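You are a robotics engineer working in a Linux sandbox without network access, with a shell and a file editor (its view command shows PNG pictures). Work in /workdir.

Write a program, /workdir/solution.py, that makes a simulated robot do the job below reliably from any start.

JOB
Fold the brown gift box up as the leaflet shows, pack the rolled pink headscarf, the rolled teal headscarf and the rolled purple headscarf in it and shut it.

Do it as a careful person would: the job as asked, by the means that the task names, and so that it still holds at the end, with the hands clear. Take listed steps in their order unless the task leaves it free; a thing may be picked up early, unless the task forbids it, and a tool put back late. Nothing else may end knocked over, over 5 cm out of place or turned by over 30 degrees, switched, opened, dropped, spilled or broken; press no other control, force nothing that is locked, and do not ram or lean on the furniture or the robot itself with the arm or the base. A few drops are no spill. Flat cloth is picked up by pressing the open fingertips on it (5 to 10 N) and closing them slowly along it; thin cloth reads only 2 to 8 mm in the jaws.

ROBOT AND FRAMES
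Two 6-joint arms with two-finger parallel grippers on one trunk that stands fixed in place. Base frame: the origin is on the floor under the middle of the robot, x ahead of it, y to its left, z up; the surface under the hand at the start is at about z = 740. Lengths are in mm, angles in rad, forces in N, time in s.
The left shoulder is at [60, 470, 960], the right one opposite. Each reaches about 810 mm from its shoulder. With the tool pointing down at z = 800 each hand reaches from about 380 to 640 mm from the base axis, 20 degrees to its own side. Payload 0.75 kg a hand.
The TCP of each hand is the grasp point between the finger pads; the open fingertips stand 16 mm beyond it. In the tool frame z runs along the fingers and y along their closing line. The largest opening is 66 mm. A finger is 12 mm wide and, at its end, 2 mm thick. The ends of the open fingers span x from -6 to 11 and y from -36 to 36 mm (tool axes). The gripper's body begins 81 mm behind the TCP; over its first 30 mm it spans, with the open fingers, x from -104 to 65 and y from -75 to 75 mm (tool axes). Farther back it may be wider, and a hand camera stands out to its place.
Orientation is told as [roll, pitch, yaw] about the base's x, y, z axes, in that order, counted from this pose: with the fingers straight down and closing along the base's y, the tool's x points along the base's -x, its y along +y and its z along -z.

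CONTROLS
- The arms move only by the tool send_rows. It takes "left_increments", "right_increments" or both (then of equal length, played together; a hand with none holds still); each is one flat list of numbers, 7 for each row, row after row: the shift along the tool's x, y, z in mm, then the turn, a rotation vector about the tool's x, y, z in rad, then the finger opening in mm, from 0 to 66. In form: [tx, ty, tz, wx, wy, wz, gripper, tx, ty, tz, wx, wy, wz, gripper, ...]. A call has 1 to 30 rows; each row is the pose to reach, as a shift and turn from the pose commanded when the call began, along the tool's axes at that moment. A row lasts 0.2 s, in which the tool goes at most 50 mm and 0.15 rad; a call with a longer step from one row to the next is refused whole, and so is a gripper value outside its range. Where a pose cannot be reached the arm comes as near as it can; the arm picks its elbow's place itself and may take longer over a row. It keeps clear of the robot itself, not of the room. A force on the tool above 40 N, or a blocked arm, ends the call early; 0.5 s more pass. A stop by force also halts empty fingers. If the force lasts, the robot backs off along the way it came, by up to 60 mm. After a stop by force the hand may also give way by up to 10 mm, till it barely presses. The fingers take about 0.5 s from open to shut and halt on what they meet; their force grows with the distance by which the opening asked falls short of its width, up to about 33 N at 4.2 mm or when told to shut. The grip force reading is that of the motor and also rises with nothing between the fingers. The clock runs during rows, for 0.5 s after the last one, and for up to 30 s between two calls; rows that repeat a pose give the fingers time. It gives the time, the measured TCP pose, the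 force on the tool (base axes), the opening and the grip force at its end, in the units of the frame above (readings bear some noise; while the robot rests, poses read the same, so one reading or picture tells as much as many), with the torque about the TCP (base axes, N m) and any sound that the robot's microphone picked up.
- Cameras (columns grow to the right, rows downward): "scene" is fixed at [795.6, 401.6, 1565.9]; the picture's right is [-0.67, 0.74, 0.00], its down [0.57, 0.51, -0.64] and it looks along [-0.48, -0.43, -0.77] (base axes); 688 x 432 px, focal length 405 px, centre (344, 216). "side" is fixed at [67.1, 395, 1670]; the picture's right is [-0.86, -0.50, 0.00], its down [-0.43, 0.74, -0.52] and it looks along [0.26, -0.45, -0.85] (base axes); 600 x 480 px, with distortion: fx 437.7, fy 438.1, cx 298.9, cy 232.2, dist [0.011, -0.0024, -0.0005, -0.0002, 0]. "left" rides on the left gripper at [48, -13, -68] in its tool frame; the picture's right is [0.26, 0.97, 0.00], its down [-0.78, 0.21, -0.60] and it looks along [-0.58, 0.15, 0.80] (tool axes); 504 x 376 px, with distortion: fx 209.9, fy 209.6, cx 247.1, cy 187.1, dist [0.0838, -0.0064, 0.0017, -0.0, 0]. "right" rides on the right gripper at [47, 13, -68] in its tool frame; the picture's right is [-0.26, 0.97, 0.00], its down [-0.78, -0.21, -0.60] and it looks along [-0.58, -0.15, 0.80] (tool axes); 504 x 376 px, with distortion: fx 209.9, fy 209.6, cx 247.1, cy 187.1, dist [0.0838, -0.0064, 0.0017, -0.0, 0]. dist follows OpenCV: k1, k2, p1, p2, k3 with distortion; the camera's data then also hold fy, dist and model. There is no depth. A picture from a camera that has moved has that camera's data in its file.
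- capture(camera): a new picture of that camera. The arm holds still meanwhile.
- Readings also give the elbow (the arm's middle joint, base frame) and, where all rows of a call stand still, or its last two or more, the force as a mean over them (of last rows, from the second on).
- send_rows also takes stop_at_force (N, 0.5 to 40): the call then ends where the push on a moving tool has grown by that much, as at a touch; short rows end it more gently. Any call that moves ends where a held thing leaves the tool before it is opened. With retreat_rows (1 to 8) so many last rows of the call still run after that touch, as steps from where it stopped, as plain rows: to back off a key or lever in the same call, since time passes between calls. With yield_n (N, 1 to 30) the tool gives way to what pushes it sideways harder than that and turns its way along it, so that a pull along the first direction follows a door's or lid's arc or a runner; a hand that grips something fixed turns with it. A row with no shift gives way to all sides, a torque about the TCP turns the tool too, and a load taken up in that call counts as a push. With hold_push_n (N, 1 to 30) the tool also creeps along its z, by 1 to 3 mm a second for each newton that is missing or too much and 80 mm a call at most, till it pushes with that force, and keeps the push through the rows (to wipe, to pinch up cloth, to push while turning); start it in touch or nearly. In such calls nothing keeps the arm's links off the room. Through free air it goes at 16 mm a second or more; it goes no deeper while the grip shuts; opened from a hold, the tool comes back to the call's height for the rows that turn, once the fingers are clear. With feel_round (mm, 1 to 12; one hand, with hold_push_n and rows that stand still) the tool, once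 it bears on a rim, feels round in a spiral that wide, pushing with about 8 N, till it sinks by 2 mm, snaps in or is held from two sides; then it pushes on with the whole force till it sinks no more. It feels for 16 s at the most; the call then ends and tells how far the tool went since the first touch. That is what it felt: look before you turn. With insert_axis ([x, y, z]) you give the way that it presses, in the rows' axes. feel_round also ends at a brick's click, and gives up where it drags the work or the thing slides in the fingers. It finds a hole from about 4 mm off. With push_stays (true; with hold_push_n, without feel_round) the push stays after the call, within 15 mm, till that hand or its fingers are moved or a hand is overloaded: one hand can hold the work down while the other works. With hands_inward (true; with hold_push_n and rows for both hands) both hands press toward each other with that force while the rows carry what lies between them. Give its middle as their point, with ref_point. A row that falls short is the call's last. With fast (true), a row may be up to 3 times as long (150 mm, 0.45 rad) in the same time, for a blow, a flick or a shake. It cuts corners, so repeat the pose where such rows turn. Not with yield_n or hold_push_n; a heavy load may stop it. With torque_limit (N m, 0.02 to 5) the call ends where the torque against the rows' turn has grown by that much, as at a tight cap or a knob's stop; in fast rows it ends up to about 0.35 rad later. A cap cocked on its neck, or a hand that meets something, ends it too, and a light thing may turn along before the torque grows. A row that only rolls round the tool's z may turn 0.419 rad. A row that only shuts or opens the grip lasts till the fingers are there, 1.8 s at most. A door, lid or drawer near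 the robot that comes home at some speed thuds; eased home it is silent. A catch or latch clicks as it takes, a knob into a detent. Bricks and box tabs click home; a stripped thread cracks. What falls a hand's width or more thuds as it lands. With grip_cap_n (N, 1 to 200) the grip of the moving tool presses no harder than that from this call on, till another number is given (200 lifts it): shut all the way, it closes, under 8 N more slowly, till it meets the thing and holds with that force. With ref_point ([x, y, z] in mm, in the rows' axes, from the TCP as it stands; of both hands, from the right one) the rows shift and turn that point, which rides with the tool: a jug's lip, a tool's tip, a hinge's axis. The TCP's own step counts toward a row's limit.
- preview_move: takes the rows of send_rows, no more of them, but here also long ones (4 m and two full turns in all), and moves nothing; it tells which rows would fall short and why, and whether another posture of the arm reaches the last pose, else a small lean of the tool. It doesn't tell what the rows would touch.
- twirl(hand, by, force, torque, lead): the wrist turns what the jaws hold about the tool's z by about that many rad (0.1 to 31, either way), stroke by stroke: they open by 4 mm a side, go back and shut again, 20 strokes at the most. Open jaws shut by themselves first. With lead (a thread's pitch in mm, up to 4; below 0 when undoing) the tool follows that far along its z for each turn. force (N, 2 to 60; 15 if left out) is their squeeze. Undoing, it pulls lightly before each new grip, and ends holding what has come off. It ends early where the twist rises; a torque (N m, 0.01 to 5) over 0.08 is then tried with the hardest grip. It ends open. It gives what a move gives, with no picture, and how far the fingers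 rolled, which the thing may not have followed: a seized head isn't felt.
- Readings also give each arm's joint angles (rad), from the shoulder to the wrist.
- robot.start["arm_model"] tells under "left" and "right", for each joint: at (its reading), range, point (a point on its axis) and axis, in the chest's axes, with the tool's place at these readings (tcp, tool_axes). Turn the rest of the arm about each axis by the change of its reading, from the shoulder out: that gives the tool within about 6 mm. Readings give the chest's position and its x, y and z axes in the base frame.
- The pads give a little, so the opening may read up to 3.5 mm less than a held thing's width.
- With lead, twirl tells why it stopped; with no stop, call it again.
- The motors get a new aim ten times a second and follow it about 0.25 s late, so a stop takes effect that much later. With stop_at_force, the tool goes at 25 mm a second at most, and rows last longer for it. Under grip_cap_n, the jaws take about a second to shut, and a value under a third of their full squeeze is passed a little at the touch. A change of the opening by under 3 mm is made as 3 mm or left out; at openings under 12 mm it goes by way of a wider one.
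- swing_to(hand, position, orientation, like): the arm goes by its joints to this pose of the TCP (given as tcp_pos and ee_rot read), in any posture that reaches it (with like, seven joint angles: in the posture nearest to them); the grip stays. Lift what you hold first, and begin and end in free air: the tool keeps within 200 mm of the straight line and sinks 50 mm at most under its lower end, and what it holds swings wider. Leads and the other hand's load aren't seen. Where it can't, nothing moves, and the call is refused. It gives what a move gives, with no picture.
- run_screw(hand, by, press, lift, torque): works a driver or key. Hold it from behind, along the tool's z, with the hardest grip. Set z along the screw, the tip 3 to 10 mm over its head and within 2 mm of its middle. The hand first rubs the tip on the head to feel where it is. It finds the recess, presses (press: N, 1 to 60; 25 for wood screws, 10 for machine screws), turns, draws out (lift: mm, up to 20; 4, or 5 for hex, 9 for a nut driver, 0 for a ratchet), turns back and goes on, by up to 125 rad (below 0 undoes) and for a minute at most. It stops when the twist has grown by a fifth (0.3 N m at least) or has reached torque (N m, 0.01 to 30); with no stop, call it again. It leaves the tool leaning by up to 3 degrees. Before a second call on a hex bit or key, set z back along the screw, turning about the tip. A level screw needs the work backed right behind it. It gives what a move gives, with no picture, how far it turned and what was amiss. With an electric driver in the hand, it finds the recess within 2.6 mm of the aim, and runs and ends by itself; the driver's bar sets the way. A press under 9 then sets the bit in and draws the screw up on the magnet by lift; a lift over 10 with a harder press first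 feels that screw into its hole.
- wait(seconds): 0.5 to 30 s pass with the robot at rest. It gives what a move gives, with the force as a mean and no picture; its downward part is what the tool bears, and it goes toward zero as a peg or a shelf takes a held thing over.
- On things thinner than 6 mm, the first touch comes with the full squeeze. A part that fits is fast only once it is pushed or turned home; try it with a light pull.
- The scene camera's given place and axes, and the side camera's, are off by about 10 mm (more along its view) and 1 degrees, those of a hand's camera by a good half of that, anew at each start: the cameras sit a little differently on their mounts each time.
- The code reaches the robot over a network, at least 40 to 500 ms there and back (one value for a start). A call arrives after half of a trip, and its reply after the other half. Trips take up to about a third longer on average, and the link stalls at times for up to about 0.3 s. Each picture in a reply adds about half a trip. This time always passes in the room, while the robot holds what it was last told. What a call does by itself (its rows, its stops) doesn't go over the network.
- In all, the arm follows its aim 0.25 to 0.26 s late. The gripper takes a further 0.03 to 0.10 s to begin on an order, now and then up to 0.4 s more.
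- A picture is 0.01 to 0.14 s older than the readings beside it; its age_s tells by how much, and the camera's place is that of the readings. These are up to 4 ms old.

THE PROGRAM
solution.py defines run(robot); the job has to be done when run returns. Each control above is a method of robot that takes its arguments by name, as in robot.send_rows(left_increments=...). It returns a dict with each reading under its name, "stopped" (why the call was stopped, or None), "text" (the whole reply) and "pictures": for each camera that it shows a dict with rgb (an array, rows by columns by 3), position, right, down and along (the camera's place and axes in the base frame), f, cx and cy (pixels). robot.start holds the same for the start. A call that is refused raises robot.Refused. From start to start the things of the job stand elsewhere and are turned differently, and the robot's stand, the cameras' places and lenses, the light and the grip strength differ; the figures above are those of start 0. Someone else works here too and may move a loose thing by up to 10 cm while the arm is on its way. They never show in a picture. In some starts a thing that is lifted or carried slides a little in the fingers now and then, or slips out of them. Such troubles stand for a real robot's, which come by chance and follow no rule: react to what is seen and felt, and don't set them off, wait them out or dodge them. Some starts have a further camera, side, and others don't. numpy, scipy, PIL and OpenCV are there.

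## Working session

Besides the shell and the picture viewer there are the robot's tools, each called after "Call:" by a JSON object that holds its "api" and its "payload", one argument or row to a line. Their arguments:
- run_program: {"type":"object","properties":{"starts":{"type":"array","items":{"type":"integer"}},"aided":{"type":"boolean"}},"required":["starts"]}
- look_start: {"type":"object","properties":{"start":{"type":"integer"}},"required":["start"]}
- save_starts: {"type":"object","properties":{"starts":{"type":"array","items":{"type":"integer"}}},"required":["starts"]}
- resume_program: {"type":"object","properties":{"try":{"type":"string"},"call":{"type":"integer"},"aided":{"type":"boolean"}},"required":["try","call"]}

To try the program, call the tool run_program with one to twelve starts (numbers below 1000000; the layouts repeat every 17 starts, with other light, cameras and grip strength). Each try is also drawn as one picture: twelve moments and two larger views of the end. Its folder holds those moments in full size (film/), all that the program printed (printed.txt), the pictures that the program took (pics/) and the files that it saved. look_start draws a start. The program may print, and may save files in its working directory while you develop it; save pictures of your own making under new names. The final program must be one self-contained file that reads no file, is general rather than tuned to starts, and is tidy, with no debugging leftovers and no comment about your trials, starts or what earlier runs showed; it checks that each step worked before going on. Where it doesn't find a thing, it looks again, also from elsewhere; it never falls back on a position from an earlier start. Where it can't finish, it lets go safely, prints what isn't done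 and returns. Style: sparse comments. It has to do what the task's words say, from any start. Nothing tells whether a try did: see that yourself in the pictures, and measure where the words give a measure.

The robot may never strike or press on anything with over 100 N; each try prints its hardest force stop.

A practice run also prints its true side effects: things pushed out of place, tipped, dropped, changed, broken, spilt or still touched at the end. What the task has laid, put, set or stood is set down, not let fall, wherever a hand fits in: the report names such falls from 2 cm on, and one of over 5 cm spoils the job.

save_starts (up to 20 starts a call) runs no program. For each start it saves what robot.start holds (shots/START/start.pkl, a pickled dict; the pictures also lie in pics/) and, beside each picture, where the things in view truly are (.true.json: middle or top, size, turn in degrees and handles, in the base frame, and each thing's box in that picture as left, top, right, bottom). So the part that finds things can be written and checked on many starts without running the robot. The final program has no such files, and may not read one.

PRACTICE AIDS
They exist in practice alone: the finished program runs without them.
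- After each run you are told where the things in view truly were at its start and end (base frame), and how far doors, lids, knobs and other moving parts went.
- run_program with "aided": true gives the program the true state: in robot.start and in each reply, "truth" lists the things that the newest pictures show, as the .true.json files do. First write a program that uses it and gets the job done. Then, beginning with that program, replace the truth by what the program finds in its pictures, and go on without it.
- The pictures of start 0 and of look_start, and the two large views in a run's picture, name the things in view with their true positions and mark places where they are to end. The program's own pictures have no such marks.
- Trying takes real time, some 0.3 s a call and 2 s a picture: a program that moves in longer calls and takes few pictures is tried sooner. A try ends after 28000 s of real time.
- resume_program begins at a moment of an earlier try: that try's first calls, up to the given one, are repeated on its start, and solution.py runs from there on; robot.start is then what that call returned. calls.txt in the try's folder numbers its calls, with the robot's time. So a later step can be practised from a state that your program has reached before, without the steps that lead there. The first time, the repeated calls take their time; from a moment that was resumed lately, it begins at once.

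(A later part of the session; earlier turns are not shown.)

```bash
cd /workdir; cat src/40_box.py src/45_room.py src/47_find.py
```

```text
# ---------------------------------------------------------------- the box

CARD = 3.0


def mirrored(half):
    return half + [(-x, y) for x, y in half[::-1]]


def box_panels():
    """name: (parent, a point on its crease, its way out from the crease, outline), all in the flat blank."""
    panels = {
        "base": (None, (0, 0), (0, 0), mirrored([(96.5, -71.5), (96.5, 71.5)])),
        "front": ("base", (0, -71.5), (0, -1), mirrored([(98, -119.5), (98, -71.5)])),
        "top": ("front", (0, -119.5), (0, -1), mirrored([(93.7, -126.3), (94, -119.5)])),
        "inner": ("top", (0, -126.3), (0, -1), mirrored([(91, -172), (93.7, -126.3)])),
        "back": ("base", (0, 71.5), (0, 1), mirrored([(96.7, 71.5), (96.7, 119.5)])),
        "lid": ("back", (0, 119.5), (0, 1), mirrored([(93, 119.5), (93, 252.7)])),
        "flap": ("lid", (0, 252.7), (0, 1), mirrored([(87, 252.7), (76, 292.5)])),
    }
    for s, tag in ((1, "+"), (-1, "-")):
        shape = lambda *corners: [(s * x, y) for x, y in corners][::s]
        panels["side" + tag] = ("base", (s * 96.5, 0), (s, 0), shape((96.5, -68), (144.5, -68), (144.5, 68), (96.5, 68)))
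        panels["front ear" + tag] = ("side" + tag, (0, -68), (0, -1),
                                     shape((100, -68), (100, -127.2), (133.3, -127.2), (142.8, -108), (142.8, -68)))
        panels["back ear" + tag] = ("side" + tag, (0, 68), (0, 1),
                                    shape((100, 68), (142.8, 68), (142.8, 104.5), (133, 124), (100, 124)))
        panels["wing" + tag] = ("lid", (s * 92, 0), (s, 0), shape((93, 126.3), (101, 128), (110, 134.3), (120, 147),
                                                                  (132, 169.5), (132, 231), (93, 245.8)))
    return panels


PANELS = box_panels()
RIM = [(0, -172), (35, -172), (37, -175), (69, -175), (71, -172), (91, -172), (94, -119.5), (98, -119.5), None,
       (100, -127.2), (133.3, -127.2), (142.8, -108), (142.8, -68), (144.5, -68), (144.5, 68), (142.8, 68),
       (142.8, 104.5), (133, 124), (100, 124), None, (93, 126.3), (101, 128), (110, 134.3), (120, 147), (132, 169.5),
       (132, 231), (93, 245.8), (93, 252.7), (87, 252.7), (76, 292.5), (0, 292.5), None,
       (35, -67), (35, -62.3), (71, -62.3), (71, -67), (35, -67)]


def rim_points(step=4):
    """Points on the flat blank's upper rim and the way out of the card at each."""
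    points, outs = [], []
    for a, b in zip(RIM, RIM[1:]):
        if a and b and (length := np.hypot(b[0] - a[0], b[1] - a[1])) > 12:
            t = (vec(*b) - a) / length
            for s in np.arange(3, length - 2.9, step):
                for side in (1, -1):
                    points.append((*((a + t * s) * (side, 1)), CARD))
                    outs.append((side * t[1], -t[0], 0))
    return np.array(points), np.array(outs)


RIM_POINTS, RIM_OUTS = rim_points()


def family(name):
    return [name] + [n for child, panel in PANELS.items() if panel[0] == name for n in family(child)]


class Box:
    def __init__(self, x, y, yaw, angles=None):
        self.x, self.y, self.yaw = x, y, yaw
        self.angles = dict.fromkeys(PANELS, 0.0) | (angles or {})

    def copy(self, **angles):
        return Box(self.x, self.y, self.yaw, self.angles | angles)

    @property
    def R(self):
        return rot_z(self.yaw)

    def at(self, *p):
        return vec(self.x, self.y, TABLE) + np.asarray(p[0] if len(p) == 1 else p, float) @ self.R.T

    def way(self, *d):
        return self.R @ vec(*d)

    def frames(self):
        """For each panel the turn and shift that take it from the flat blank into the room."""
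        frames = {"base": (self.R, self.at(0, 0, 0))}
        for name, (parent, crease, out, _) in PANELS.items():
            if parent:
                R, t = frames[parent]
                fold = turn(vec(out[1], -out[0], 0) * rad(self.angles[name]))
                pivot = vec(*crease, CARD / 2)
                frames[name] = R @ fold, t + R @ (pivot - fold @ pivot)
        return frames

    def points(self, names=PANELS):
        frames = self.frames()
        return np.vstack([PANEL_POINTS[n] @ frames[n][0].T + frames[n][1] for n in names])


def panel_points(outline, step=10):
    corners = np.array(outline, np.float32)
    axes = [np.linspace(a, b, int((b - a) / step) + 2) for a, b in zip(corners.min(0), corners.max(0))]
    grid = [(x, y) for x in axes[0] for y in axes[1] if cv2.pointPolygonTest(corners, (x, y), True) > -0.1]
    return np.array([(x, y, CARD / 2) for x, y in grid + outline])


PANEL_POINTS = {name: panel_points(panel[3]) for name, panel in PANELS.items()}


def fit_flat(view, box, reaches=(24, 16, 10, 6, 4, 3, 3)):
    """The camera's true pose, fitted to the flat blank's rim: place, axes, information and points used."""
    P, out = box.at(RIM_POINTS), RIM_OUTS @ box.R.T
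    along = np.cross(out, UP)
    p, R = view.p, view.R
    for reach in reaches:
        uv = view.project(P, p, R)
        n = unit(view.project(P + along / 2, p, R) - uv)[:, ::-1] * (1, -1)
        n *= np.sign(((view.project(P + out / 2, p, R) - uv) * n).sum(1))[:, None]
        steps = np.arange(-reach, reach + 0.1, 0.5)
        line = uv[:, None] + steps[:, None] * n[:, None]
        drop = sample(view.warm, line - 1.5 * n[:, None]) - sample(view.warm, line + 1.5 * n[:, None])
        off, height = peak(drop * view.clear(line), steps)
        ok = (height > 12) & view.clear(uv) & ((P - p) @ R[:, 2] > 20)
        J = np.stack([((view.project(P, p + e[:3], turn(e[3:]) @ R) - uv) * n).sum(1) / e.sum()
                      for e in np.diag([0.1] * 3 + [1e-4] * 3)], 1)
        weight = ok * 1.0
        for _ in range(8):
            info = (J.T * weight) @ J
            x = np.linalg.solve(info + np.diag([1e-3] * 3 + [100] * 3) * reach, (J.T * weight) @ off)
            weight = ok / (1 + ((off - J @ x) / max(reach / 8, 0.5)) ** 2)
        p, R = p + x[:3], turn(x[3:]) @ R
    return p, R, info, int((weight > 0.5).sum())


def calibrate(hands, views, box):
    """Finds both arms' reading errors and the blank's place from hand pictures of the flat blank."""
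    fits = []
    for view in views:
        p, R, info, count = fit_flat(view, box)
        if count > 50:
            spread = np.linalg.inv(info + np.diag([1e-4] * 3 + [1] * 3)) * 0.3 + np.diag([0.6 ** 2] * 3 + [0.0015 ** 2] * 3)
            fits.append((view, p, R, np.linalg.cholesky(np.linalg.inv(spread)).T))
    prior = vec(*[.012, .008, .008, .05, .035, .03, 9, 9, 1.5, .003, .003, .008, .008, .008] * 2, 50, 50, .3)
    tip, middle = vec(TIP_X, 0, TIP_Z), box.at(0, 0, 0)

    def errors(x):
        for h, v in zip(hands, (x[:14], x[14:28])):
            h.offset, h.shift, h.lean = v[:6].copy(), v[6:9].copy(), turn([v[9], v[10], 0])
            h.eye, h.eye_axes = tip + turn(v[11:]) @ (h.mount[0] - tip), turn(v[11:]) @ h.mount[1]
        B = rot_z(x[30])
        out = []
        for view, p, R, weight in fits:
            q, Q = view.hand.eye_pose(view.q)
            out.append(weight @ np.r_[B.T @ (q - middle - (x[28], x[29], 0)) + middle - p, turn_of(B.T @ Q @ R.T)])
        return np.concatenate(out + [x / prior])

    x = least_squares(errors, np.zeros(31), loss="soft_l1", f_scale=1.5, x_scale=prior).x
    misfit = np.sqrt((errors(x)[:-31].reshape(-1, 6) ** 2).mean(1))
    for view in views:
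        view.p, view.R = view.hand.eye_pose(view.q)
    return Box(box.x + x[28], box.y + x[29], box.yaw + x[30]), [f[0] for f, m in zip(fits, misfit) if m < 2.5], misfit


# ---------------------------------------------------------------- clearance

def outside(d):
    """Signed distance from a block, given how far a point is beyond its three pairs of faces."""
    return np.sqrt((np.maximum(d, 0) ** 2).sum(0)) + np.minimum(d.max(0), 0)


def solid_gap(points, low, high):
    """Signed distance from each point to the nearest of some upright blocks."""
    points = points.T[:, None]
    return outside(np.maximum(low.T[..., None] - points, points - high.T[..., None])).min(0)


def skin(low, high, step=22):
    """Points on a block's edges."""
    axes = [np.linspace(a, b, int((b - a) / step) + 2) for a, b in zip(low, high)]
    grid = np.stack(np.meshgrid(*axes), -1).reshape(-1, 3)
    return grid[((grid == low) | (grid == high)).sum(1) >= 2]


BODY = np.array([[(-26, -77, -104), (26, 77, -79)], [(-106, -33, -137), (30, 33, -81)],
                 [(25, -28, -100), (66, 28, -58)], [(-42, -42, -240), (42, 42, -135)]], float)
CARGO = np.array([[(-52, -22, -20), (57, 22, 22)]], float)
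BODY_SKIN = np.vstack([skin(*block) for block in BODY])
PLATE = np.array([[(-300, -600, 780), (170, 600, 840)], [(-20, 390, 840), (140, 550, 1000)],
                  [(-20, -550, 840), (140, -390, 1000)]], float)


FINGER_EDGES = np.vstack([finger_corners(0, s, d)[4:] for s in (-1, 1) for d in range(0, 70, 2)])
FINGER_SKIN = np.vstack([finger_corners(0, s, d)[4:] for s in (-1, 1) for d in (0, 15, 30, 48, 65)])


def opened(points, width):
    return points + np.sign(points) * (0, width / 2, 0)


def finger_gap(points, width):
    """Signed distance from points in the tool frame to the tapering fingers."""
    x, y, d = points[:, 0], np.abs(points[:, 1]) - width / 2, TIP_Z - points[:, 2]
    along = np.clip(d, 0, 97)
    wide = np.minimum(along, 70)
    return outside(np.array([0.95 * np.maximum(-2.3 - 0.32 * wide - x, x - 7.6 - 0.237 * wide), np.maximum(-d, d - 97),
                             np.maximum(0.22 + 0.082 * along - y, 0.95 * (y - np.minimum(2.3 + 0.348 * along, 75 - width / 2)))]))


class Shape:
    """One arm in one posture."""

    def __init__(self, hand, q, width):
        self.p, self.R = hand.pose(q)
        self.width, self.blocks = width, np.vstack([BODY, CARGO]) if hand.laden else BODY
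        elbow, wrist, _ = hand.chain(q)
        self.forearm = hand.shoulder + wrist + np.arange(7)[:, None] / 6 * (elbow - wrist)
        self.body = self.p + BODY_SKIN @ self.R.T
        self.fingers = self.p + opened(FINGER_SKIN, width) @ self.R.T

    def gap(self, points):
        points = (points - self.p) @ self.R
        points = points[(np.abs(points - (-20, 0, -110)) < (135, 125, 175)).all(1)]
        if not len(points):
            return 48.0
        return min(solid_gap(points, self.blocks[:, 0], self.blocks[:, 1]).min(), finger_gap(points, self.width).min())

    def gap_to_arm(self, other):
        between = np.linalg.norm(self.forearm[:, None] - other.forearm, axis=2).min() - 90
        for a, b in ((self, other), (other, self)):
            arm = solid_gap((b.forearm - a.p) @ a.R, BODY[:, 0], BODY[:, 1]).min() - 45
            between = min(between, arm, a.gap(np.vstack([b.body, b.fingers])))
        return between


class Leaflet:
    """The leaning card on its stand: the middle of its foot, and the way it leans back."""
    WIDTH, DEPTH, HEIGHT, LEAN = 420.0, 193.0, 265.0, rad(35)

    def __init__(self, x, y, yaw):
        self.foot, self.R = vec(x, y, TABLE), rot_z(yaw)

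    def gap(self, points):
        x, y, z = ((points - self.foot) @ self.R).T
        return outside(np.array([np.maximum(z * np.sin(self.LEAN) - x * np.cos(self.LEAN), x - self.DEPTH - 20),
                                 np.abs(y) - self.WIDTH / 2, z - self.HEIGHT]))


def room_gap(shape, leaflet):
    """How far an arm is from the table, the robot's own stand and the leaflet."""
    points = np.vstack([shape.body, shape.fingers])
    gaps = [shape.body[:, 2].min() - TABLE - 10, solid_gap(shape.forearm[:4], PLATE[:, 0], PLATE[:, 1]).min() - 40]
    if points[:, 0].min() < 230:
        gaps.append(solid_gap(points, PLATE[:, 0], PLATE[:, 1]).min())
    if leaflet:
        gaps += [leaflet.gap(points).min(), leaflet.gap(shape.forearm).min() - 45]
    return min(gaps)


def ease(q):
    """How far a posture is from the ends of the arm's range, about in millimetres."""
    return min(100 * (q - Q_LOW).min(), 100 * (Q_HIGH - q).min())


def touch_pose(point, R, finger=0, width=0.0):
    """The tool pose that puts a fingertip's lowest corner (finger 0: the point between both) on a point."""
    x = TIP_X - 4.95 * np.clip(R[2, 0] * 10, -1, 1)
    return point - R @ vec(x, finger * (width / 2 + 0.22), TIP_Z), R


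def between(a, b, step):
    """Poses from a to b on the straight line, without a."""
    (p0, R0), (p1, R1) = a, b
    r = turn_of(R0.T @ R1)
    n = int(np.ceil(max(np.linalg.norm(p1 - p0) / step, np.linalg.norm(r) * 300 / step, 1)))
    return [(p0 + (p1 - p0) * t, R0 @ turn(r * t)) for t in np.arange(1, n + 1) / n]


def joint_line(a, b, step=0.09):
    n = int(np.ceil(max(np.abs((b - a) * (1.3, 1.3, 1.3, 0.8, 0.8, 0.7)).max() / step, 1)))
    return [a + (b - a) * t for t in np.arange(1, n + 1) / n]


def raised(pose, by):
    return pose[0] + by * UP, pose[1]


def backed(pose, box, name, width=0.0):
    """Backs the fingers off a panel's outer face until they just touch it; also tells how far."""
    (p, R), (F, t) = pose, box.frames()[name]
    points = (p + opened(FINGER_EDGES, width) @ R.T - t) @ F
    corners = np.array(PANELS[name][3])
    over = np.all((points[:, :2] > corners.min(0)) & (points[:, :2] < corners.max(0)), axis=1)
    depth = points[over, 2].max(initial=0)
    return (p - depth * F[:, 2], R), depth


# ---------------------------------------------------------------- finding things on the table

HUES = {"pink": rad(-42), "teal": rad(153), "purple": rad(-120)}


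class Scarf:
    """A roll that lies with its length along its own y."""
    WIDTH, LENGTH, HEIGHT = 42.0, 100.0, 25.0
    SKIN = np.array([(21 * np.cos(a), y, 12.5 * (1 + np.sin(a))) for a in np.linspace(0, np.pi, 5) for y in np.linspace(-50, 50, 9)])

    def __init__(self, x, y, yaw):
        self.x, self.y, self.yaw = x, y, yaw

    @property
    def middle(self):
        return vec(self.x, self.y, TABLE + self.HEIGHT / 2)

    def at(self, points):
        return points @ rot_z(self.yaw).T + (self.x, self.y, TABLE)

    def points(self):
        return self.at(self.SKIN)


def stencil(shapes, yaw, size):
    """Weighted outlines, turned by yaw and drawn on the plan's cells."""
    image = np.zeros((2 * size + 1,) * 2, np.float32)
    for weight, outline in shapes:
        cells = np.array(outline) @ rot_z(yaw)[:2, :2].T / CELL + size
        cv2.fillPoly(image, [np.round(16 * (cells[:, ::-1])).astype(np.int32)], float(weight), shift=4)
    return image


def best_match(plan, stencils, near=None, pull=0.0):
    """Where on the plan which stencil fits best: x, y, yaw and the share of a perfect score."""
    best = 0, 0, 0, -np.inf
    cost = 0 if near is None else pull * np.linalg.norm(PLAN[..., :2] - near, axis=2)
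    for yaw, image in stencils.items():
        score = cv2.filter2D(plan.astype(np.float32), -1, image, borderType=cv2.BORDER_CONSTANT) / np.abs(image).sum() - cost
        i, j = np.unravel_index(score.argmax(), score.shape)
        if score[i, j] > best[3]:
            best = *PLAN[i, j, :2], yaw, score[i, j]
    return best


def blank_stencil(yaw):
    card = stencil([(1, panel[3]) for panel in PANELS.values()], yaw, 85)
    halo = cv2.dilate(card, cv2.getStructuringElement(cv2.MORPH_ELLIPSE, (19, 19)))
    return 2 * card - halo


def find_blank(views, yaws=rad(np.arange(-90, 90, 3)), **prior):
    plan = sum(v.seen(2 * v.card() - 1, PLAN) for v in views)
    *place, score = best_match(np.clip(plan, -1, 1), {yaw: blank_stencil(yaw) for yaw in yaws}, **prior)
    return Box(*place) if score > 0.15 else None


def line_up(view, box):
    """Shifts a picture's camera over the table until the blank in it lies on the given one."""
    seen = find_blank([view], box.yaw + rad(np.arange(-12, 13, 2)), near=(box.x, box.y), pull=3e-4)
    if seen:
        swing = rot_z(box.yaw - seen.yaw)
        view.p, view.R = box.at(0, 0, 0) + swing @ (view.p - seen.at(0, 0, 0)), swing @ view.R


def block(x, y0, y1):
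    return [(-x, y0), (x, y0), (x, y1), (-x, y1)]


def find_scarf(views, name):
    """A roll is two coloured ends with a pale band between them."""
    shapes = [(-0.5, block(33, -62, 62)), (0, block(22, -51, 51)), (1, block(19, 15, 48)), (1, block(19, -48, -15)), (-1, block(19, -7, 7))]
    stencils = {yaw: stencil(shapes, yaw, 18) for yaw in rad(np.arange(0, 180, 6))}
    found = []
    for view in views:
        colour = view.colour(HUES[name])
        x, y, yaw, score = best_match(view.seen(colour, PLAN + 14 * UP), stencils)
        scarf = Scarf(x, y, yaw)
        if score > 0.13 and view.clear(view.project(scarf.points())).mean() > 0.9:
            found.append((np.linalg.norm(view.p - scarf.middle) + 500 * (view.hand is None) - 500 * score, view, colour, scarf))
    return trim_scarf(*min(found, key=lambda f: f[0])[1:]) if found else None


def trim_scarf(view, colour, scarf):
    """Takes place and turn from the outline of all the colour near a first guess."""
    grid = np.stack(np.meshgrid(np.arange(-32, 33.0), np.arange(-62, 63.0), [14]), -1).reshape(-1, 3)
    points = scarf.at(grid)
    points = points[view.seen(colour, points) > 0.6, :2].astype(np.float32)
    m = cv2.moments(cv2.convexHull(points))
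    yaw = 0.5 * np.arctan2(2 * m["mu11"], m["mu20"] - m["mu02"]) - np.pi / 2
    return Scarf(m["m10"] / m["m00"], m["m01"] / m["m00"], wrap(yaw, np.pi))


def leaflet_score(views, places, margin):
    """How much paler than its surroundings a leaflet's sheet is at each place (x, y, yaw)."""
    half, up = Leaflet.WIDTH / 2, vec(np.sin(Leaflet.LEAN), 0, np.cos(Leaflet.LEAN))
    pairs = [(up * margin + (0, y, 0), vec(-margin, y, 0)) for y in np.linspace(margin - half, half - margin, 14)]
    pairs += [(up * s + (0, side * (half - margin), 0), up * s + (0, side * (half + margin), 0))
              for side in (-1, 1) for s in np.linspace(20, 200, 6)]
    x, y, z = np.array(pairs).transpose(2, 0, 1)[:, None]
    X, Y, yaw = places.T[..., None, None]
    c, s = np.cos(yaw), np.sin(yaw)
    points = np.stack([X + c * x - s * y, Y + s * x + c * y, TABLE + z + 0 * X], -1)
    score = 0
    for view in views:
        uv = view.project(points)
        level = sample(cv2.morphologyEx(view.red, cv2.MORPH_CLOSE, np.ones((3, 3), np.uint8)), uv)
        pale = sample(np.abs(view.tint), uv[..., 0, :], 0) < 0.2
        rise = np.clip(level[..., 0] - level[..., 1], -0.05, 0.25) - 0.04
        facing = ((view.p[0] - X) * c + (view.p[1] - Y) * s)[:, 0] < (view.p[2] - TABLE) * up[0] / up[2] - 100
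        score = score + (np.where(pale, rise, -0.09) * view.clear(uv).all(-1) * facing).sum(1)
    return score


def find_leaflet(views):
    around = lambda *axes: np.stack(np.meshgrid(*axes), -1).reshape(-1, 3)
    places = around(np.arange(400, 860, 18), np.arange(-400, 401, 25), rad(np.arange(-60, 61, 6)))
    for margin in (20, 12, 6, 4):
        score = leaflet_score(views, places, margin)
        best, steps = places[np.argsort(-score)[:8]], np.linspace(-1, 1, 7) * margin
        places = (best[:, None] + around(0.8 * steps, steps, steps / 250)).reshape(-1, 3)
        if margin == 12 and score.max() < 2:
            return None
    return Leaflet(*best[0])


def find_table(views, things):
    """The plan's cells that the pictures show as plain table, or that lie under the things' points."""
    votes = 0
    for view in views:
        level, plain = view.seen(view.red, PLAN), view.seen(np.abs(view.tint), PLAN) < 0.07
        usual = np.median(level[plain & (level > 0)])
        votes = votes + (level > 0) * np.where(plain & (level < usual + 0.13) & (level > usual - 0.45), 1, -1)
    gap = cKDTree(things[:, :2]).query(PLAN[..., :2])[0]
    return binary_closing(votes > 0, iterations=2) | (gap < 40) & (PLAN[..., 0] > things[:, 0].min() - 10)
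```

```bash
cd /workdir; cat src/48_fit.py src/50_moves.py
```

```text
# ---------------------------------------------------------------- the half-folded box in pictures

def edge_points(outline, step=6):
    """Points all round a panel, and the way its edge runs at each."""
    corners = np.array([(x, y, CARD / 2) for x, y in outline])
    sides = [(a, b, int(np.linalg.norm(b - a) / step) + 1) for a, b in zip(corners, np.roll(corners, -1, 0))]
    return np.array([(a + (b - a) * (i + 0.5) / n, unit(b - a)) for a, b, n in sides for i in range(n)])


def fences(outline):
    """A panel as seven half-planes."""
    corners = np.array(outline)
    normals = unit(np.roll(corners, -1, 0) - corners)[:, ::-1] * (1, -1)
    normals *= np.sign(((corners - corners.mean(0)) * normals).sum(1))[:, None]
    return np.resize(np.c_[normals, (normals * corners).sum(1)], (7, 3))


PANEL_EDGES = [edge_points(panel[3]) for panel in PANELS.values()]
EDGE_POINTS, EDGE_WAYS = np.vstack(PANEL_EDGES).transpose(1, 0, 2)
EDGE_OWNERS = np.repeat(np.arange(len(PANELS)), [len(e) for e in PANEL_EDGES])
EDGE_SPANS = [np.flatnonzero(EDGE_OWNERS == i) for i in range(len(PANELS))]
FENCES = np.array([fences(panel[3]) for panel in PANELS.values()])


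def stacked(box):
    return [np.array(part) for part in zip(*box.frames().values())]


def placed(F, t, owners, points):
    return np.einsum("nij,nj->ni", F[owners], points) + t[owners]


def first_hit(F, t, eye, points):
    """How far from the eye the ray through each point first meets card."""
    start, rays = np.einsum("pji,pj->pi", F, eye - t)[:, None], unit(points - eye) @ F
    depth = (CARD / 2 - start[..., 2]) / (rays[..., 2] + 1e-9)
    where = start[..., :2] + depth[..., None] * rays[..., :2]
    inside = (where @ FENCES[..., :2].transpose(0, 2, 1) < FENCES[:, None, :, 2] + 0.5).all(2)
    return np.where(inside & (depth > 0), depth, np.inf).min(0)


class Sight:
    """One picture of the box, to compare guesses of its place and folds with."""

    def __init__(self, view):
        self.view, self.shade = view, np.log(view.light + 10)
        card = view.card()
        self.card = np.clip(view.tint.real / CARD_TINT.real, 0, 1)
        known = (view.hidden == 0) & ((card > 0) | (np.abs(view.tint) < 0.15))
        self.votes = cv2.resize(((2 * card - 1) * known).astype(np.float32), None, fx=0.25, fy=0.25, interpolation=cv2.INTER_AREA)

    def cover(self, points):
        """How much more card than table a guess covers, given its edge points."""
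        uv = np.round(self.view.project(points) - 1.5).clip(-3e4, 3e4).astype(np.int32)
        ahead = (points - self.view.p) @ self.view.R[:, 2] > 6
        mask = np.zeros(self.votes.shape, np.uint8)
        for own in EDGE_SPANS:
            if ahead[own].sum() > 2:
                cv2.fillPoly(mask, [uv[own][ahead[own]]], 1, shift=2)
        return float((self.votes * mask).sum())

    def edges(self, F, t, chosen, reach):
        """The edges in sight: panel, place on it, normal in the picture, and where and how plainly each is seen."""
        view, owners = self.view, EDGE_OWNERS[chosen]
        P, way = placed(F, t, owners, EDGE_POINTS[chosen]), placed(F, 0 * t, owners, EDGE_WAYS[chosen])
        across, own = unit(np.cross(P - view.p, way)), np.linalg.norm(P - view.p, axis=1)
        here, a, b = first_hit(F, t, view.p, np.vstack([P, P + 2.5 * across, P - 2.5 * across])).reshape(3, -1)
        across[a < b] *= -1
        P = P + across * CARD / 2 * np.abs((across * F[owners, :, 2]).sum(1, keepdims=True))
        uv = view.project(P)
        run = view.project(P + way) - uv
        n = unit(run)[:, ::-1] * (1, -1)
        n *= np.sign(((view.project(P + across) - uv) * n).sum(1))[:, None]
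        ok = (here > own - 4) & (np.maximum(a, b) > own + 8) & view.clear(uv + 2 * n) & view.clear(uv - 2 * n)
        owners, P, uv, n, free = owners[ok], P[ok], uv[ok], n[ok], np.isinf(np.maximum(a, b))[ok]
        steps = np.arange(-reach - 0.5, reach + 0.6, 0.5)
        line = uv[:, None] + steps[:, None] * n[:, None]
        drop = lambda image, by: sample(image, line - by * n[:, None]) - sample(image, line + by * n[:, None])
        strength = np.where(free[:, None], drop(self.card, 1.5) / 0.6, np.abs(drop(self.shade, 1)) / 0.2)
        off, height = peak(strength * view.clear(line), steps)
        local = np.einsum("nji,nj->ni", F[owners], P - t[owners])
        weight = np.clip(np.linalg.norm(run[ok], axis=1), 0, 1) * np.where(free, 1, 0.6)
        return owners, local, n, uv + off[:, None] * n, np.clip(height, 0, 1), weight

    def score(self, box, names=()):
        F, t = stacked(box)
        score = self.cover(placed(F, t, EDGE_OWNERS, EDGE_POINTS))
        if names:
            *_, height, weight = self.edges(F, t, np.isin(EDGE_OWNERS, [list(PANELS).index(n) for n in names]), 1)
            score += 4 * weight @ (height - 0.4)
        return score


def find_place(sights, box, span):
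    """The place within span of a guess in which the box covers most card."""
    F, t = stacked(Box(0, 0, 0, box.angles))
    points, place = placed(F, t, EDGE_OWNERS, EDGE_POINTS), vec(box.x, box.y, box.yaw)
    score = lambda p: sum(s.cover(points @ rot_z(p[2]).T + (p[0], p[1], 0)) for s in sights)
    steps = np.array(list(product((0, -1, 1), repeat=3))) / (1, 1, 160)
    while span > 1:
        best = max(place + span * steps, key=score)
        span, place = span / (2 if (best == place).all() else 1), best
    return Box(*place, box.angles)


def find_fold(sights, box, name, expected):
    """Tries one crease at all its angles."""
    names = family(name)
    length = np.abs((np.vstack([PANEL_POINTS[n] for n in names])[:, :2] - PANELS[name][1]) @ PANELS[name][2]).max()

    def score(angle):
        guess = box.copy(**{name: angle})
        sunk = TABLE - 4 - guess.points(names)[:, 2].min()
        return sum(s.score(guess, names) for s in sights) - 0.15 * abs(angle - expected) - 20 * max(sunk, 0)

    least = -60 if "ear" in name else -12 if name == "lid" else 0
    step = np.degrees(3 / min(length, 70))
    return box.copy(**{name: max([box.angles[name], *np.arange(least, 93 if name in ("back", "front") else 112, step)], key=score)})


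def find_bend(sights, box, name, child):
    """Tries a wall and the panel beyond it at all their angles together."""
    guesses = [box.copy(**{name: a, child: b}) for a in range(0, 91, 9) for b in range(-9, 100, 9)]
    return max([box] + guesses, key=lambda guess: sum(s.score(guess) for s in sights))


def trim_box(sights, box, frozen, reaches=(5, 3, 2)):
    """Fits place and folds to the edges; each camera may be turned a little."""
    names = [n for n in list(PANELS)[1:] if n not in frozen]
    spread = np.r_[8, 8, 0.08, [0.3 if abs(box.angles[n]) < 2 else 4 for n in names], [0.003] * 3 * len(sights)]
    moved = lambda x: Box(box.x + x[0], box.y + x[1], box.yaw + x[2], box.angles | {n: box.angles[n] + a for n, a in zip(names, x[3:])})
    x = np.zeros(len(spread))
    for reach in reaches:
        seen = [s.edges(*stacked(moved(x)), slice(None), reach) for s in sights]
        weight = np.concatenate([0.3 * weight * (height > 0.45) for *_, height, weight in seen])

        def error(x):
            F, t = stacked(moved(x))
            return np.concatenate([((s.view.project(placed(F, t, owners, local), R=turn(r) @ s.view.R) - uv) * n).sum(1)
                                   for s, (owners, local, n, uv, *_), r in zip(sights, seen, x[3 + len(names):].reshape(-1, 3))])

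        off = error(x)
        J, change = np.stack([(error(x + e) - off) * 100 for e in np.diag(spread / 100)], 1), np.zeros(len(x))
        for _ in range(8):
            w = weight / (1 + ((off + J @ change) / (reach / 3)) ** 2)
            change = -np.linalg.solve((J.T * w) @ J + np.eye(len(x)), (J.T * w) @ off + x / spread)
        x = x + change * spread
    return moved(x), w.sum() / max(sum(0.3 * s[-1].sum() for s in seen), 10)


def find_box(views, guesses, names, known):
    """The box as the pictures show it, and the share of its edges that they bear out."""
    sights, found = [Sight(v) for v in views], []
    for guess, folds_first in product(guesses, (False, True)):
        box = guess.copy(**known)
        if not folds_first:
            box = trim_box(sights, find_place(sights, box, 8), known)[0]
        for pair in (("back", "lid"), ("front", "top")):
            if folds_first and pair[0] in names and pair[1] not in known:
                box = find_bend(sights, box, *pair)
        for name in names:
            tucked = PANELS[name][0] == "lid" and box.angles["back"] + box.angles["lid"] > 172
            if name not in known and not tucked:
                box = find_fold(sights, box, name, guess.angles[name])
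        box, share = trim_box(sights, find_place(sights, box, 8) if folds_first else box, known)
        found.append((sum(s.score(box, PANELS) for s in sights), box, share))
    return max(found, key=lambda f: f[0])[1:]


# ---------------------------------------------------------------- moving about

BRACE = vec(0.55, 0.55, 0)


def worth(room):
    return min(room, 9 + 0.25 * room)


def card_room(gap):
    return min(12 + gap, 3 + 2 * gap)


class Move:
    def __init__(self, hand, poses, width, cost, how=None):
        self.hand, self.poses, self.width, self.cost, self.how = hand, poses, width, cost, how
        self.path, self.shapes, self.room, self.aim = [], [], 0.0, None

    def lean_on(self, force, index):
        """The posture that the arm is told while it pushes; the robot keeps that clear of the other arm's, too."""
        q = self.path[index]
        self.aim = Shape(self.hand, q + self.hand.give(q, force), self.shapes[index].width)
        return self


class Mover(Rig):
    """Moves the hands round what is on the table."""

    def __init__(self, robot):
        super().__init__(robot)
        self.box, self.leaflet, self.scarves = None, None, {}

    def things(self):
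        clouds = [s.points() for s in self.scarves.values() if s] + ([self.box.points()] if self.box else [])
        return np.vstack(clouds + [np.zeros((1, 3))])

    def shape(self, hand):
        return Shape(hand, hand.goal, hand.grip)

    def joints(self, hand, poses, slack=10):
        path = []
        for pose in poses:
            q = hand.solve(*pose, slack)
            if q is None or path and np.abs(q - path[-1]).max() > 1.2:
                return None
            path.append(q)
        return path

    def follow(self, hand, poses, grip=None, push=None, slack=10, **options):
        """While this hand pushes, a hand that holds the box down leans the other way."""
        path, other = self.joints(hand, poses, slack), self.other(hand)
        if path is None:
            raise Failed(f"the {hand.name} hand can't reach")
        paths = {hand: list(zip(path, np.broadcast_to(hand.grip if grip is None else grip, len(path))))}
        pushes = {} if push is None else {hand: np.array(push)}
        if pushes and other.holding is not None:
            paths[other], pushes[other] = [(other.goal, other.grip)], other.holding - pushes[hand] * BRACE
        self.play(paths, pushes, **options)

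    def slide(self, hand, pose, grip=None, step=25, **options):
        self.follow(hand, between(hand.pose(hand.goal), pose, step), grip, **options)

    def route(self, hand, q, width):
        """The clearest of some ways to a posture: straight there, or up, across and down."""
        things, other = self.things(), self.shape(self.other(hand))
        ends = hand.pose(hand.goal), hand.pose(q)

        def gap(q):
            s = Shape(hand, q, width)
            return min(room_gap(s, self.leaflet), s.gap(things), s.gap_to_arm(other), s.fingers[:, 2].min() - TABLE)

        def way_up(pose, q, height, back):
            top = pose[0] - back * pose[1][:, 2] * (1, 1, 0) + UP * max(height - pose[0][2], 0), pose[1]
            path = [q]
            for step in between(pose, top, 25):
                if (nxt := hand.solve(*step)) is None or np.abs(nxt - path[-1]).max() > 0.5:
                    break
                path.append(nxt)
            return path

        best = None
        first, last = gap(hand.goal), gap(q)
        for height, back, home in [(0, 0, False)] + [(TABLE + h, b, home) for home in (False, True)
                                                     for h in (70, 120, 190, 270) for b in (0, h)]:
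            up, down = way_up(ends[0], hand.goal, height, back), way_up(ends[1], q, height, back)
            stops = [up[-1]] + [self.home(hand)] * home + [down[-1]]
            path = up[1:] + [x for a, b in zip(stops, stops[1:]) for x in joint_line(a, b)] + down[-2::-1]
            places = np.array([hand.pose(x)[0] for x in path])
            need = np.minimum(20, np.minimum(first + 0.1 * np.linalg.norm(places - ends[0][0], axis=1),
                                             last + 0.1 * np.linalg.norm(places - ends[1][0], axis=1)) - 2)
            gaps = np.array([gap(x) for x in path])
            if best is None or (gaps - need).min() > best[0]:
                best = (gaps - need).min(), path, places, gaps
            if best[0] >= 0:
                break
        # The arm cuts corners by about half a step, so steps are short where room is scarce.
        spare, path, places, gaps = best
        steps = np.linalg.norm(np.diff(np.vstack([ends[0][0], places]), axis=0), axis=1)
        parts = np.ceil(steps / np.maximum(10, 1.2 * np.minimum(gaps, np.r_[first, gaps[:-1]])) + 1e-6).astype(int)
        return spare, [x for a, b, n in zip([hand.goal] + path, path, parts) for x in np.linspace(a, b, n + 1)[1:]]

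    def go(self, hand, pose, grip=None):
        q, grip = hand.solve(*pose, 10), hand.grip if grip is None else grip
        if q is None:
            raise Failed(f"the {hand.name} hand can't reach")
        spare, path = self.route(hand, q, max(grip, hand.grip))
        other = self.other(hand)
        if spare < 0 and other.holding is None and np.abs(other.goal - self.home(other)).max() > 0.1:
            self.play({other: [(x, other.grip) for x in self.route(other, self.home(other), other.grip)[1]]})
            spare, path = self.route(hand, q, max(grip, hand.grip))
        if spare < -15:
            raise Failed(f"no free way for the {hand.name} hand")
        self.play({hand: [(x, grip) for x in path]})

    @staticmethod
    def home_pose(hand):
        return vec(290, 370 * hand.side, 990), aim(-UP, (-1, 0, 0))

    def home(self, hand):
        return hand.solve(*self.home_pose(hand))

    def park(self, *hands):
        for hand in hands:
            self.go(hand, self.home_pose(hand))

    def rate(self, options, avoid, card=card_room, until=99):
        """The moves that the arms can make, best first. The points to avoid count for so many of their poses."""
        rated = []
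        for move in options:
            path = move.path = self.joints(move.hand, move.poses, 0)
            if path is None:
                continue
            move.room = min([ease(q) + 8 for q in path] + [22])
            for q, width in zip(path, np.broadcast_to(move.width, len(path))):
                move.shapes.append(shape := Shape(move.hand, q, width))
                move.room = min(move.room, room_gap(shape, self.leaflet), card(shape.gap(avoid) if len(move.shapes) <= until else 48))
                if move.room <= -3:
                    break
            else:
                rated.append(move)
        return sorted(rated, key=lambda m: m.cost - worth(m.room))

    @staticmethod
    def pair(works, holds):
        """The best move of one hand together with a hold by the other."""
        best = -99, None, None
        hope = lambda pair: worth(min(m.room for m in pair)) - sum(m.cost for m in pair)
        pairs = sorted((p for p in product(works, holds) if p[0].hand is not p[1].hand), key=hope, reverse=True)
        for work, hold in pairs[:6000]:
            room, cost = min(work.room, hold.room), work.cost + hold.cost
            if worth(room) - cost <= best[0]:
                break
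            if work.aim and hold.aim:
                room = min(room, work.aim.gap_to_arm(hold.aim))
            for shape in work.shapes[::-1]:
                if room > -3 and worth(room) - cost > best[0]:
                    room = min(room, shape.gap_to_arm(hold.shapes[-1]) - 3)
            if room > -3 and worth(room) - cost > best[0]:
                best = worth(room) - cost, work, hold
        if not best[1]:
            raise Failed("no room for both hands")
        return best

    def holds(self, spots, avoid, hands=None, later=(), width=36, height=CARD, leans=(20, 33, 43)):
        """Ways to press both tips on flat card, now and as the box lies later."""
        options, box = [], self.box
        for hand, (cost, spot), lean, way, flip in product(hands or self.hands, spots, leans, (-60, -30, 0, 30), (1, -1)):
            back = rot_z(hand.side * rad(90 - way))[:, 0]
            R = aim(-UP * np.cos(rad(lean)) - back * np.sin(rad(lean)), back * flip)
            poses = [touch_pose(b.at(*spot, height), rot_z(b.yaw - box.yaw) @ R) for b in (box, *later)]
            options.append(Move(hand, [raised(poses[0], 25)] + poses, width, cost + lean / 12 + abs(way) / 40, (spot, R)))
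        return self.rate(options, avoid, until=2)

    def make_room(self, move):
        other = self.other(move.hand)
        if other.holding is None and min(s.gap_to_arm(self.shape(other)) for s in move.shapes) < 30:
            self.park(other)

    def hold(self, move, force):
        hand = move.hand
        self.make_room(move)
        self.go(hand, move.poses[0], move.width)
        self.confirm(hand)
        self.slide(hand, raised(move.poses[1], 1), step=8)
        hand.holding = self.press(hand, -UP * force)
        hand.anchor = hand.tip()
        return hand.holding

    def leaflet_gap(self, points):
        return self.leaflet.gap(points).min() if self.leaflet else 99.0

    def track(self, target):
        """Places of the box on its way to a target, kept back from the leaflet."""
        start, end = (vec(b.x, b.y, b.yaw) for b in (self.box, target))
        count = int(np.abs((end - start) * (1, 1, 250)).max() / 6) + 3
        places = start + np.clip(np.arange(-15, count + 16) / count, 0, 1)[:, None] * (end - start)
        need = min(6, *(self.leaflet_gap(b.points()) for b in (self.box, target))) - 0.5
        for place in places:
            while self.leaflet_gap(Box(*place, target.angles).points()) < need:
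                place[0] -= 3
        order = np.arange(len(places))
        places[:, 0] = (places[:, 0] + 9 * np.abs(order - order[:, None])).min(1)
        keep = np.r_[True, np.abs(np.diff(places, axis=0)).max(1) > 1e-6]
        return [Box(*place, target.angles) for place in places[keep]]

    def drag(self, track, avoid):
        """Slides the box over the table under both hands."""
        box, later = self.box, track[len(track) // 3::len(track) // 3 + 1] + track[-1:]
        flat = lambda *names: all(abs(box.angles[n]) < 4 for n in names)
        fore = [25, -10, -40] + [-98] * flat("front") + [-150] * flat("front", "top")
        hind = [165, 200, 232] + [272] * flat("flap")
        right, left = (self.holds([(abs(x) / 20 + abs(y - ys[-1]) / 12, (x, y)) for x in (-35, 0, 35) for y in ys], avoid, [hand], later,
                                  leans=(8, 22, 38)) for hand, ys in ((self.right, fore), (self.left, hind)))
        _, *moves = self.pair(right, left)
        paths = {}
        for m in moves:
            spot, R = m.how
            path = self.joints(m.hand, [touch_pose(b.at(*spot, CARD), rot_z(b.yaw - box.yaw) @ R) for b in track])
            if path is None:
                raise Failed("the box can't be dragged there")
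            paths[m.hand] = [(q, m.width) for q in path]
        down = {m.hand: self.hold(m, 16) for m in moves}
        for hand in paths:
            hand.holding = None
        pull = dict.fromkeys(paths, 5.0)
        for i in range(0, len(track) + 24, 6):
            parts = {h: path[i:i + 6] or path[-1:] * 2 for h, path in paths.items()}
            ahead = {h: (h.pose(part[-1][0])[0] - h.pose()[0]) * (1, 1, 0) for h, part in parts.items()}
            ways = {h: a / max(np.linalg.norm(a), 5) for h, a in ahead.items()}
            self.play(parts, {h: down[h] + pull[h] * ways[h] for h in paths})
            lags = {h: h.pose(h.goal)[0] - h.pose()[0] for h in paths}
            for h, lag in lags.items():
                pull[h] += np.clip(0.2 * lag @ ways[h], -2, 2)
                down[h] = down[h] + 0.3 * (h.force[2] - 16) * UP
            if i + 6 >= len(track) and max(np.linalg.norm(lag[:2]) for lag in lags.values()) < 4:
                break
        self.debug(f"dragged to {vec(track[-1].x, track[-1].y, track[-1].yaw * 57.3)} lag {np.array(list(lags.values()))[:, :2].ravel()}")
        self.box = track[-1]
        for m in moves:
            self.unload(m.hand)
        for m in moves:
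            self.lift(m.hand)

    def drive(self, hand, poses, grip=None, chunk=1, limit=30):
        """Follows poses on the box against a spring: what the arm trails by is added to its aim as it goes."""
        other, grips = self.other(hand), np.broadcast_to(hand.grip if grip is None else grip, len(poses))
        for end in [*range(chunk, len(poses), chunk), len(poses)]:
            part = slice((end - 1) // chunk * chunk, end)
            for _ in range(3 if chunk == 1 or end == len(poses) else 1):
                path = self.joints(hand, [(p + other.drift(), R) for p, R in poses[part]])
                if path is None:
                    return False
                paths, push = {hand: list(zip(path, grips[part]))}, {}
                if other.holding is not None:
                    paths[other], push[other] = [(other.goal, other.grip)], other.holding + hand.force * BRACE
                self.play(paths, push)
                if np.linalg.norm(hand.force) > limit:
                    return False
                miss, part = self.miss(hand), slice(end - 1, end)
                hand.load = hand.load + 0.7 * (hand.goal - hand.q) * np.clip(miss - 1.5, 0, 12) / (miss + 1e-6)
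                if miss < 4:
                    break
        return True

    def unload(self, hand):
        hand.goal, hand.load, hand.holding = hand.q.copy(), np.zeros(6), None

    def press(self, hand, force):
        """Leans the tips on what they touch; returns the push that the joints are told."""
        push = force * 0.8
        for _ in range(3):
            self.play({hand: [(hand.goal, hand.grip)] * 2}, {hand: push})
            lack = force + hand.force
            if np.linalg.norm(lack) < 0.2 * np.linalg.norm(force) + 1:
                break
            push = push + 0.7 * lack
        return push

    def lift(self, hand, by=25, grip=None):
        self.unload(hand)
        self.play({hand: [(hand.goal, hand.grip)]}, {hand: np.zeros(3)})
        p, R = hand.pose()
        self.follow(hand, between((p, R), (p + by * UP, R), 10), grip, slack=40)

    def withdraw(self):
        """Lets go of everything and takes both hands up, whatever they touch."""
        self.realign()
        for hand in self.hands:
            hand.holding = None
        for hand in sorted(self.hands, key=lambda h: -h.pose()[0][2]):
            for way in (UP - hand.pose()[1][:, 2], UP, -hand.pose()[1][:, 2]):
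                try:
                    if hand.pose()[0][2] < TABLE + 110:
                        grip = min(hand.width + 12 * (hand.squeeze > 4 and hand.width > 1.5), 66)
                        self.play({hand: [(hand.q, grip)] * 3}, {hand: np.zeros(3)}, grip_cap_n=200)
                        hand.laden = False
                        self.slide(hand, (hand.pose()[0] + 65 * unit(way), hand.pose()[1]), step=10, slack=25)
                    break
                except Failed:
                    continue
```

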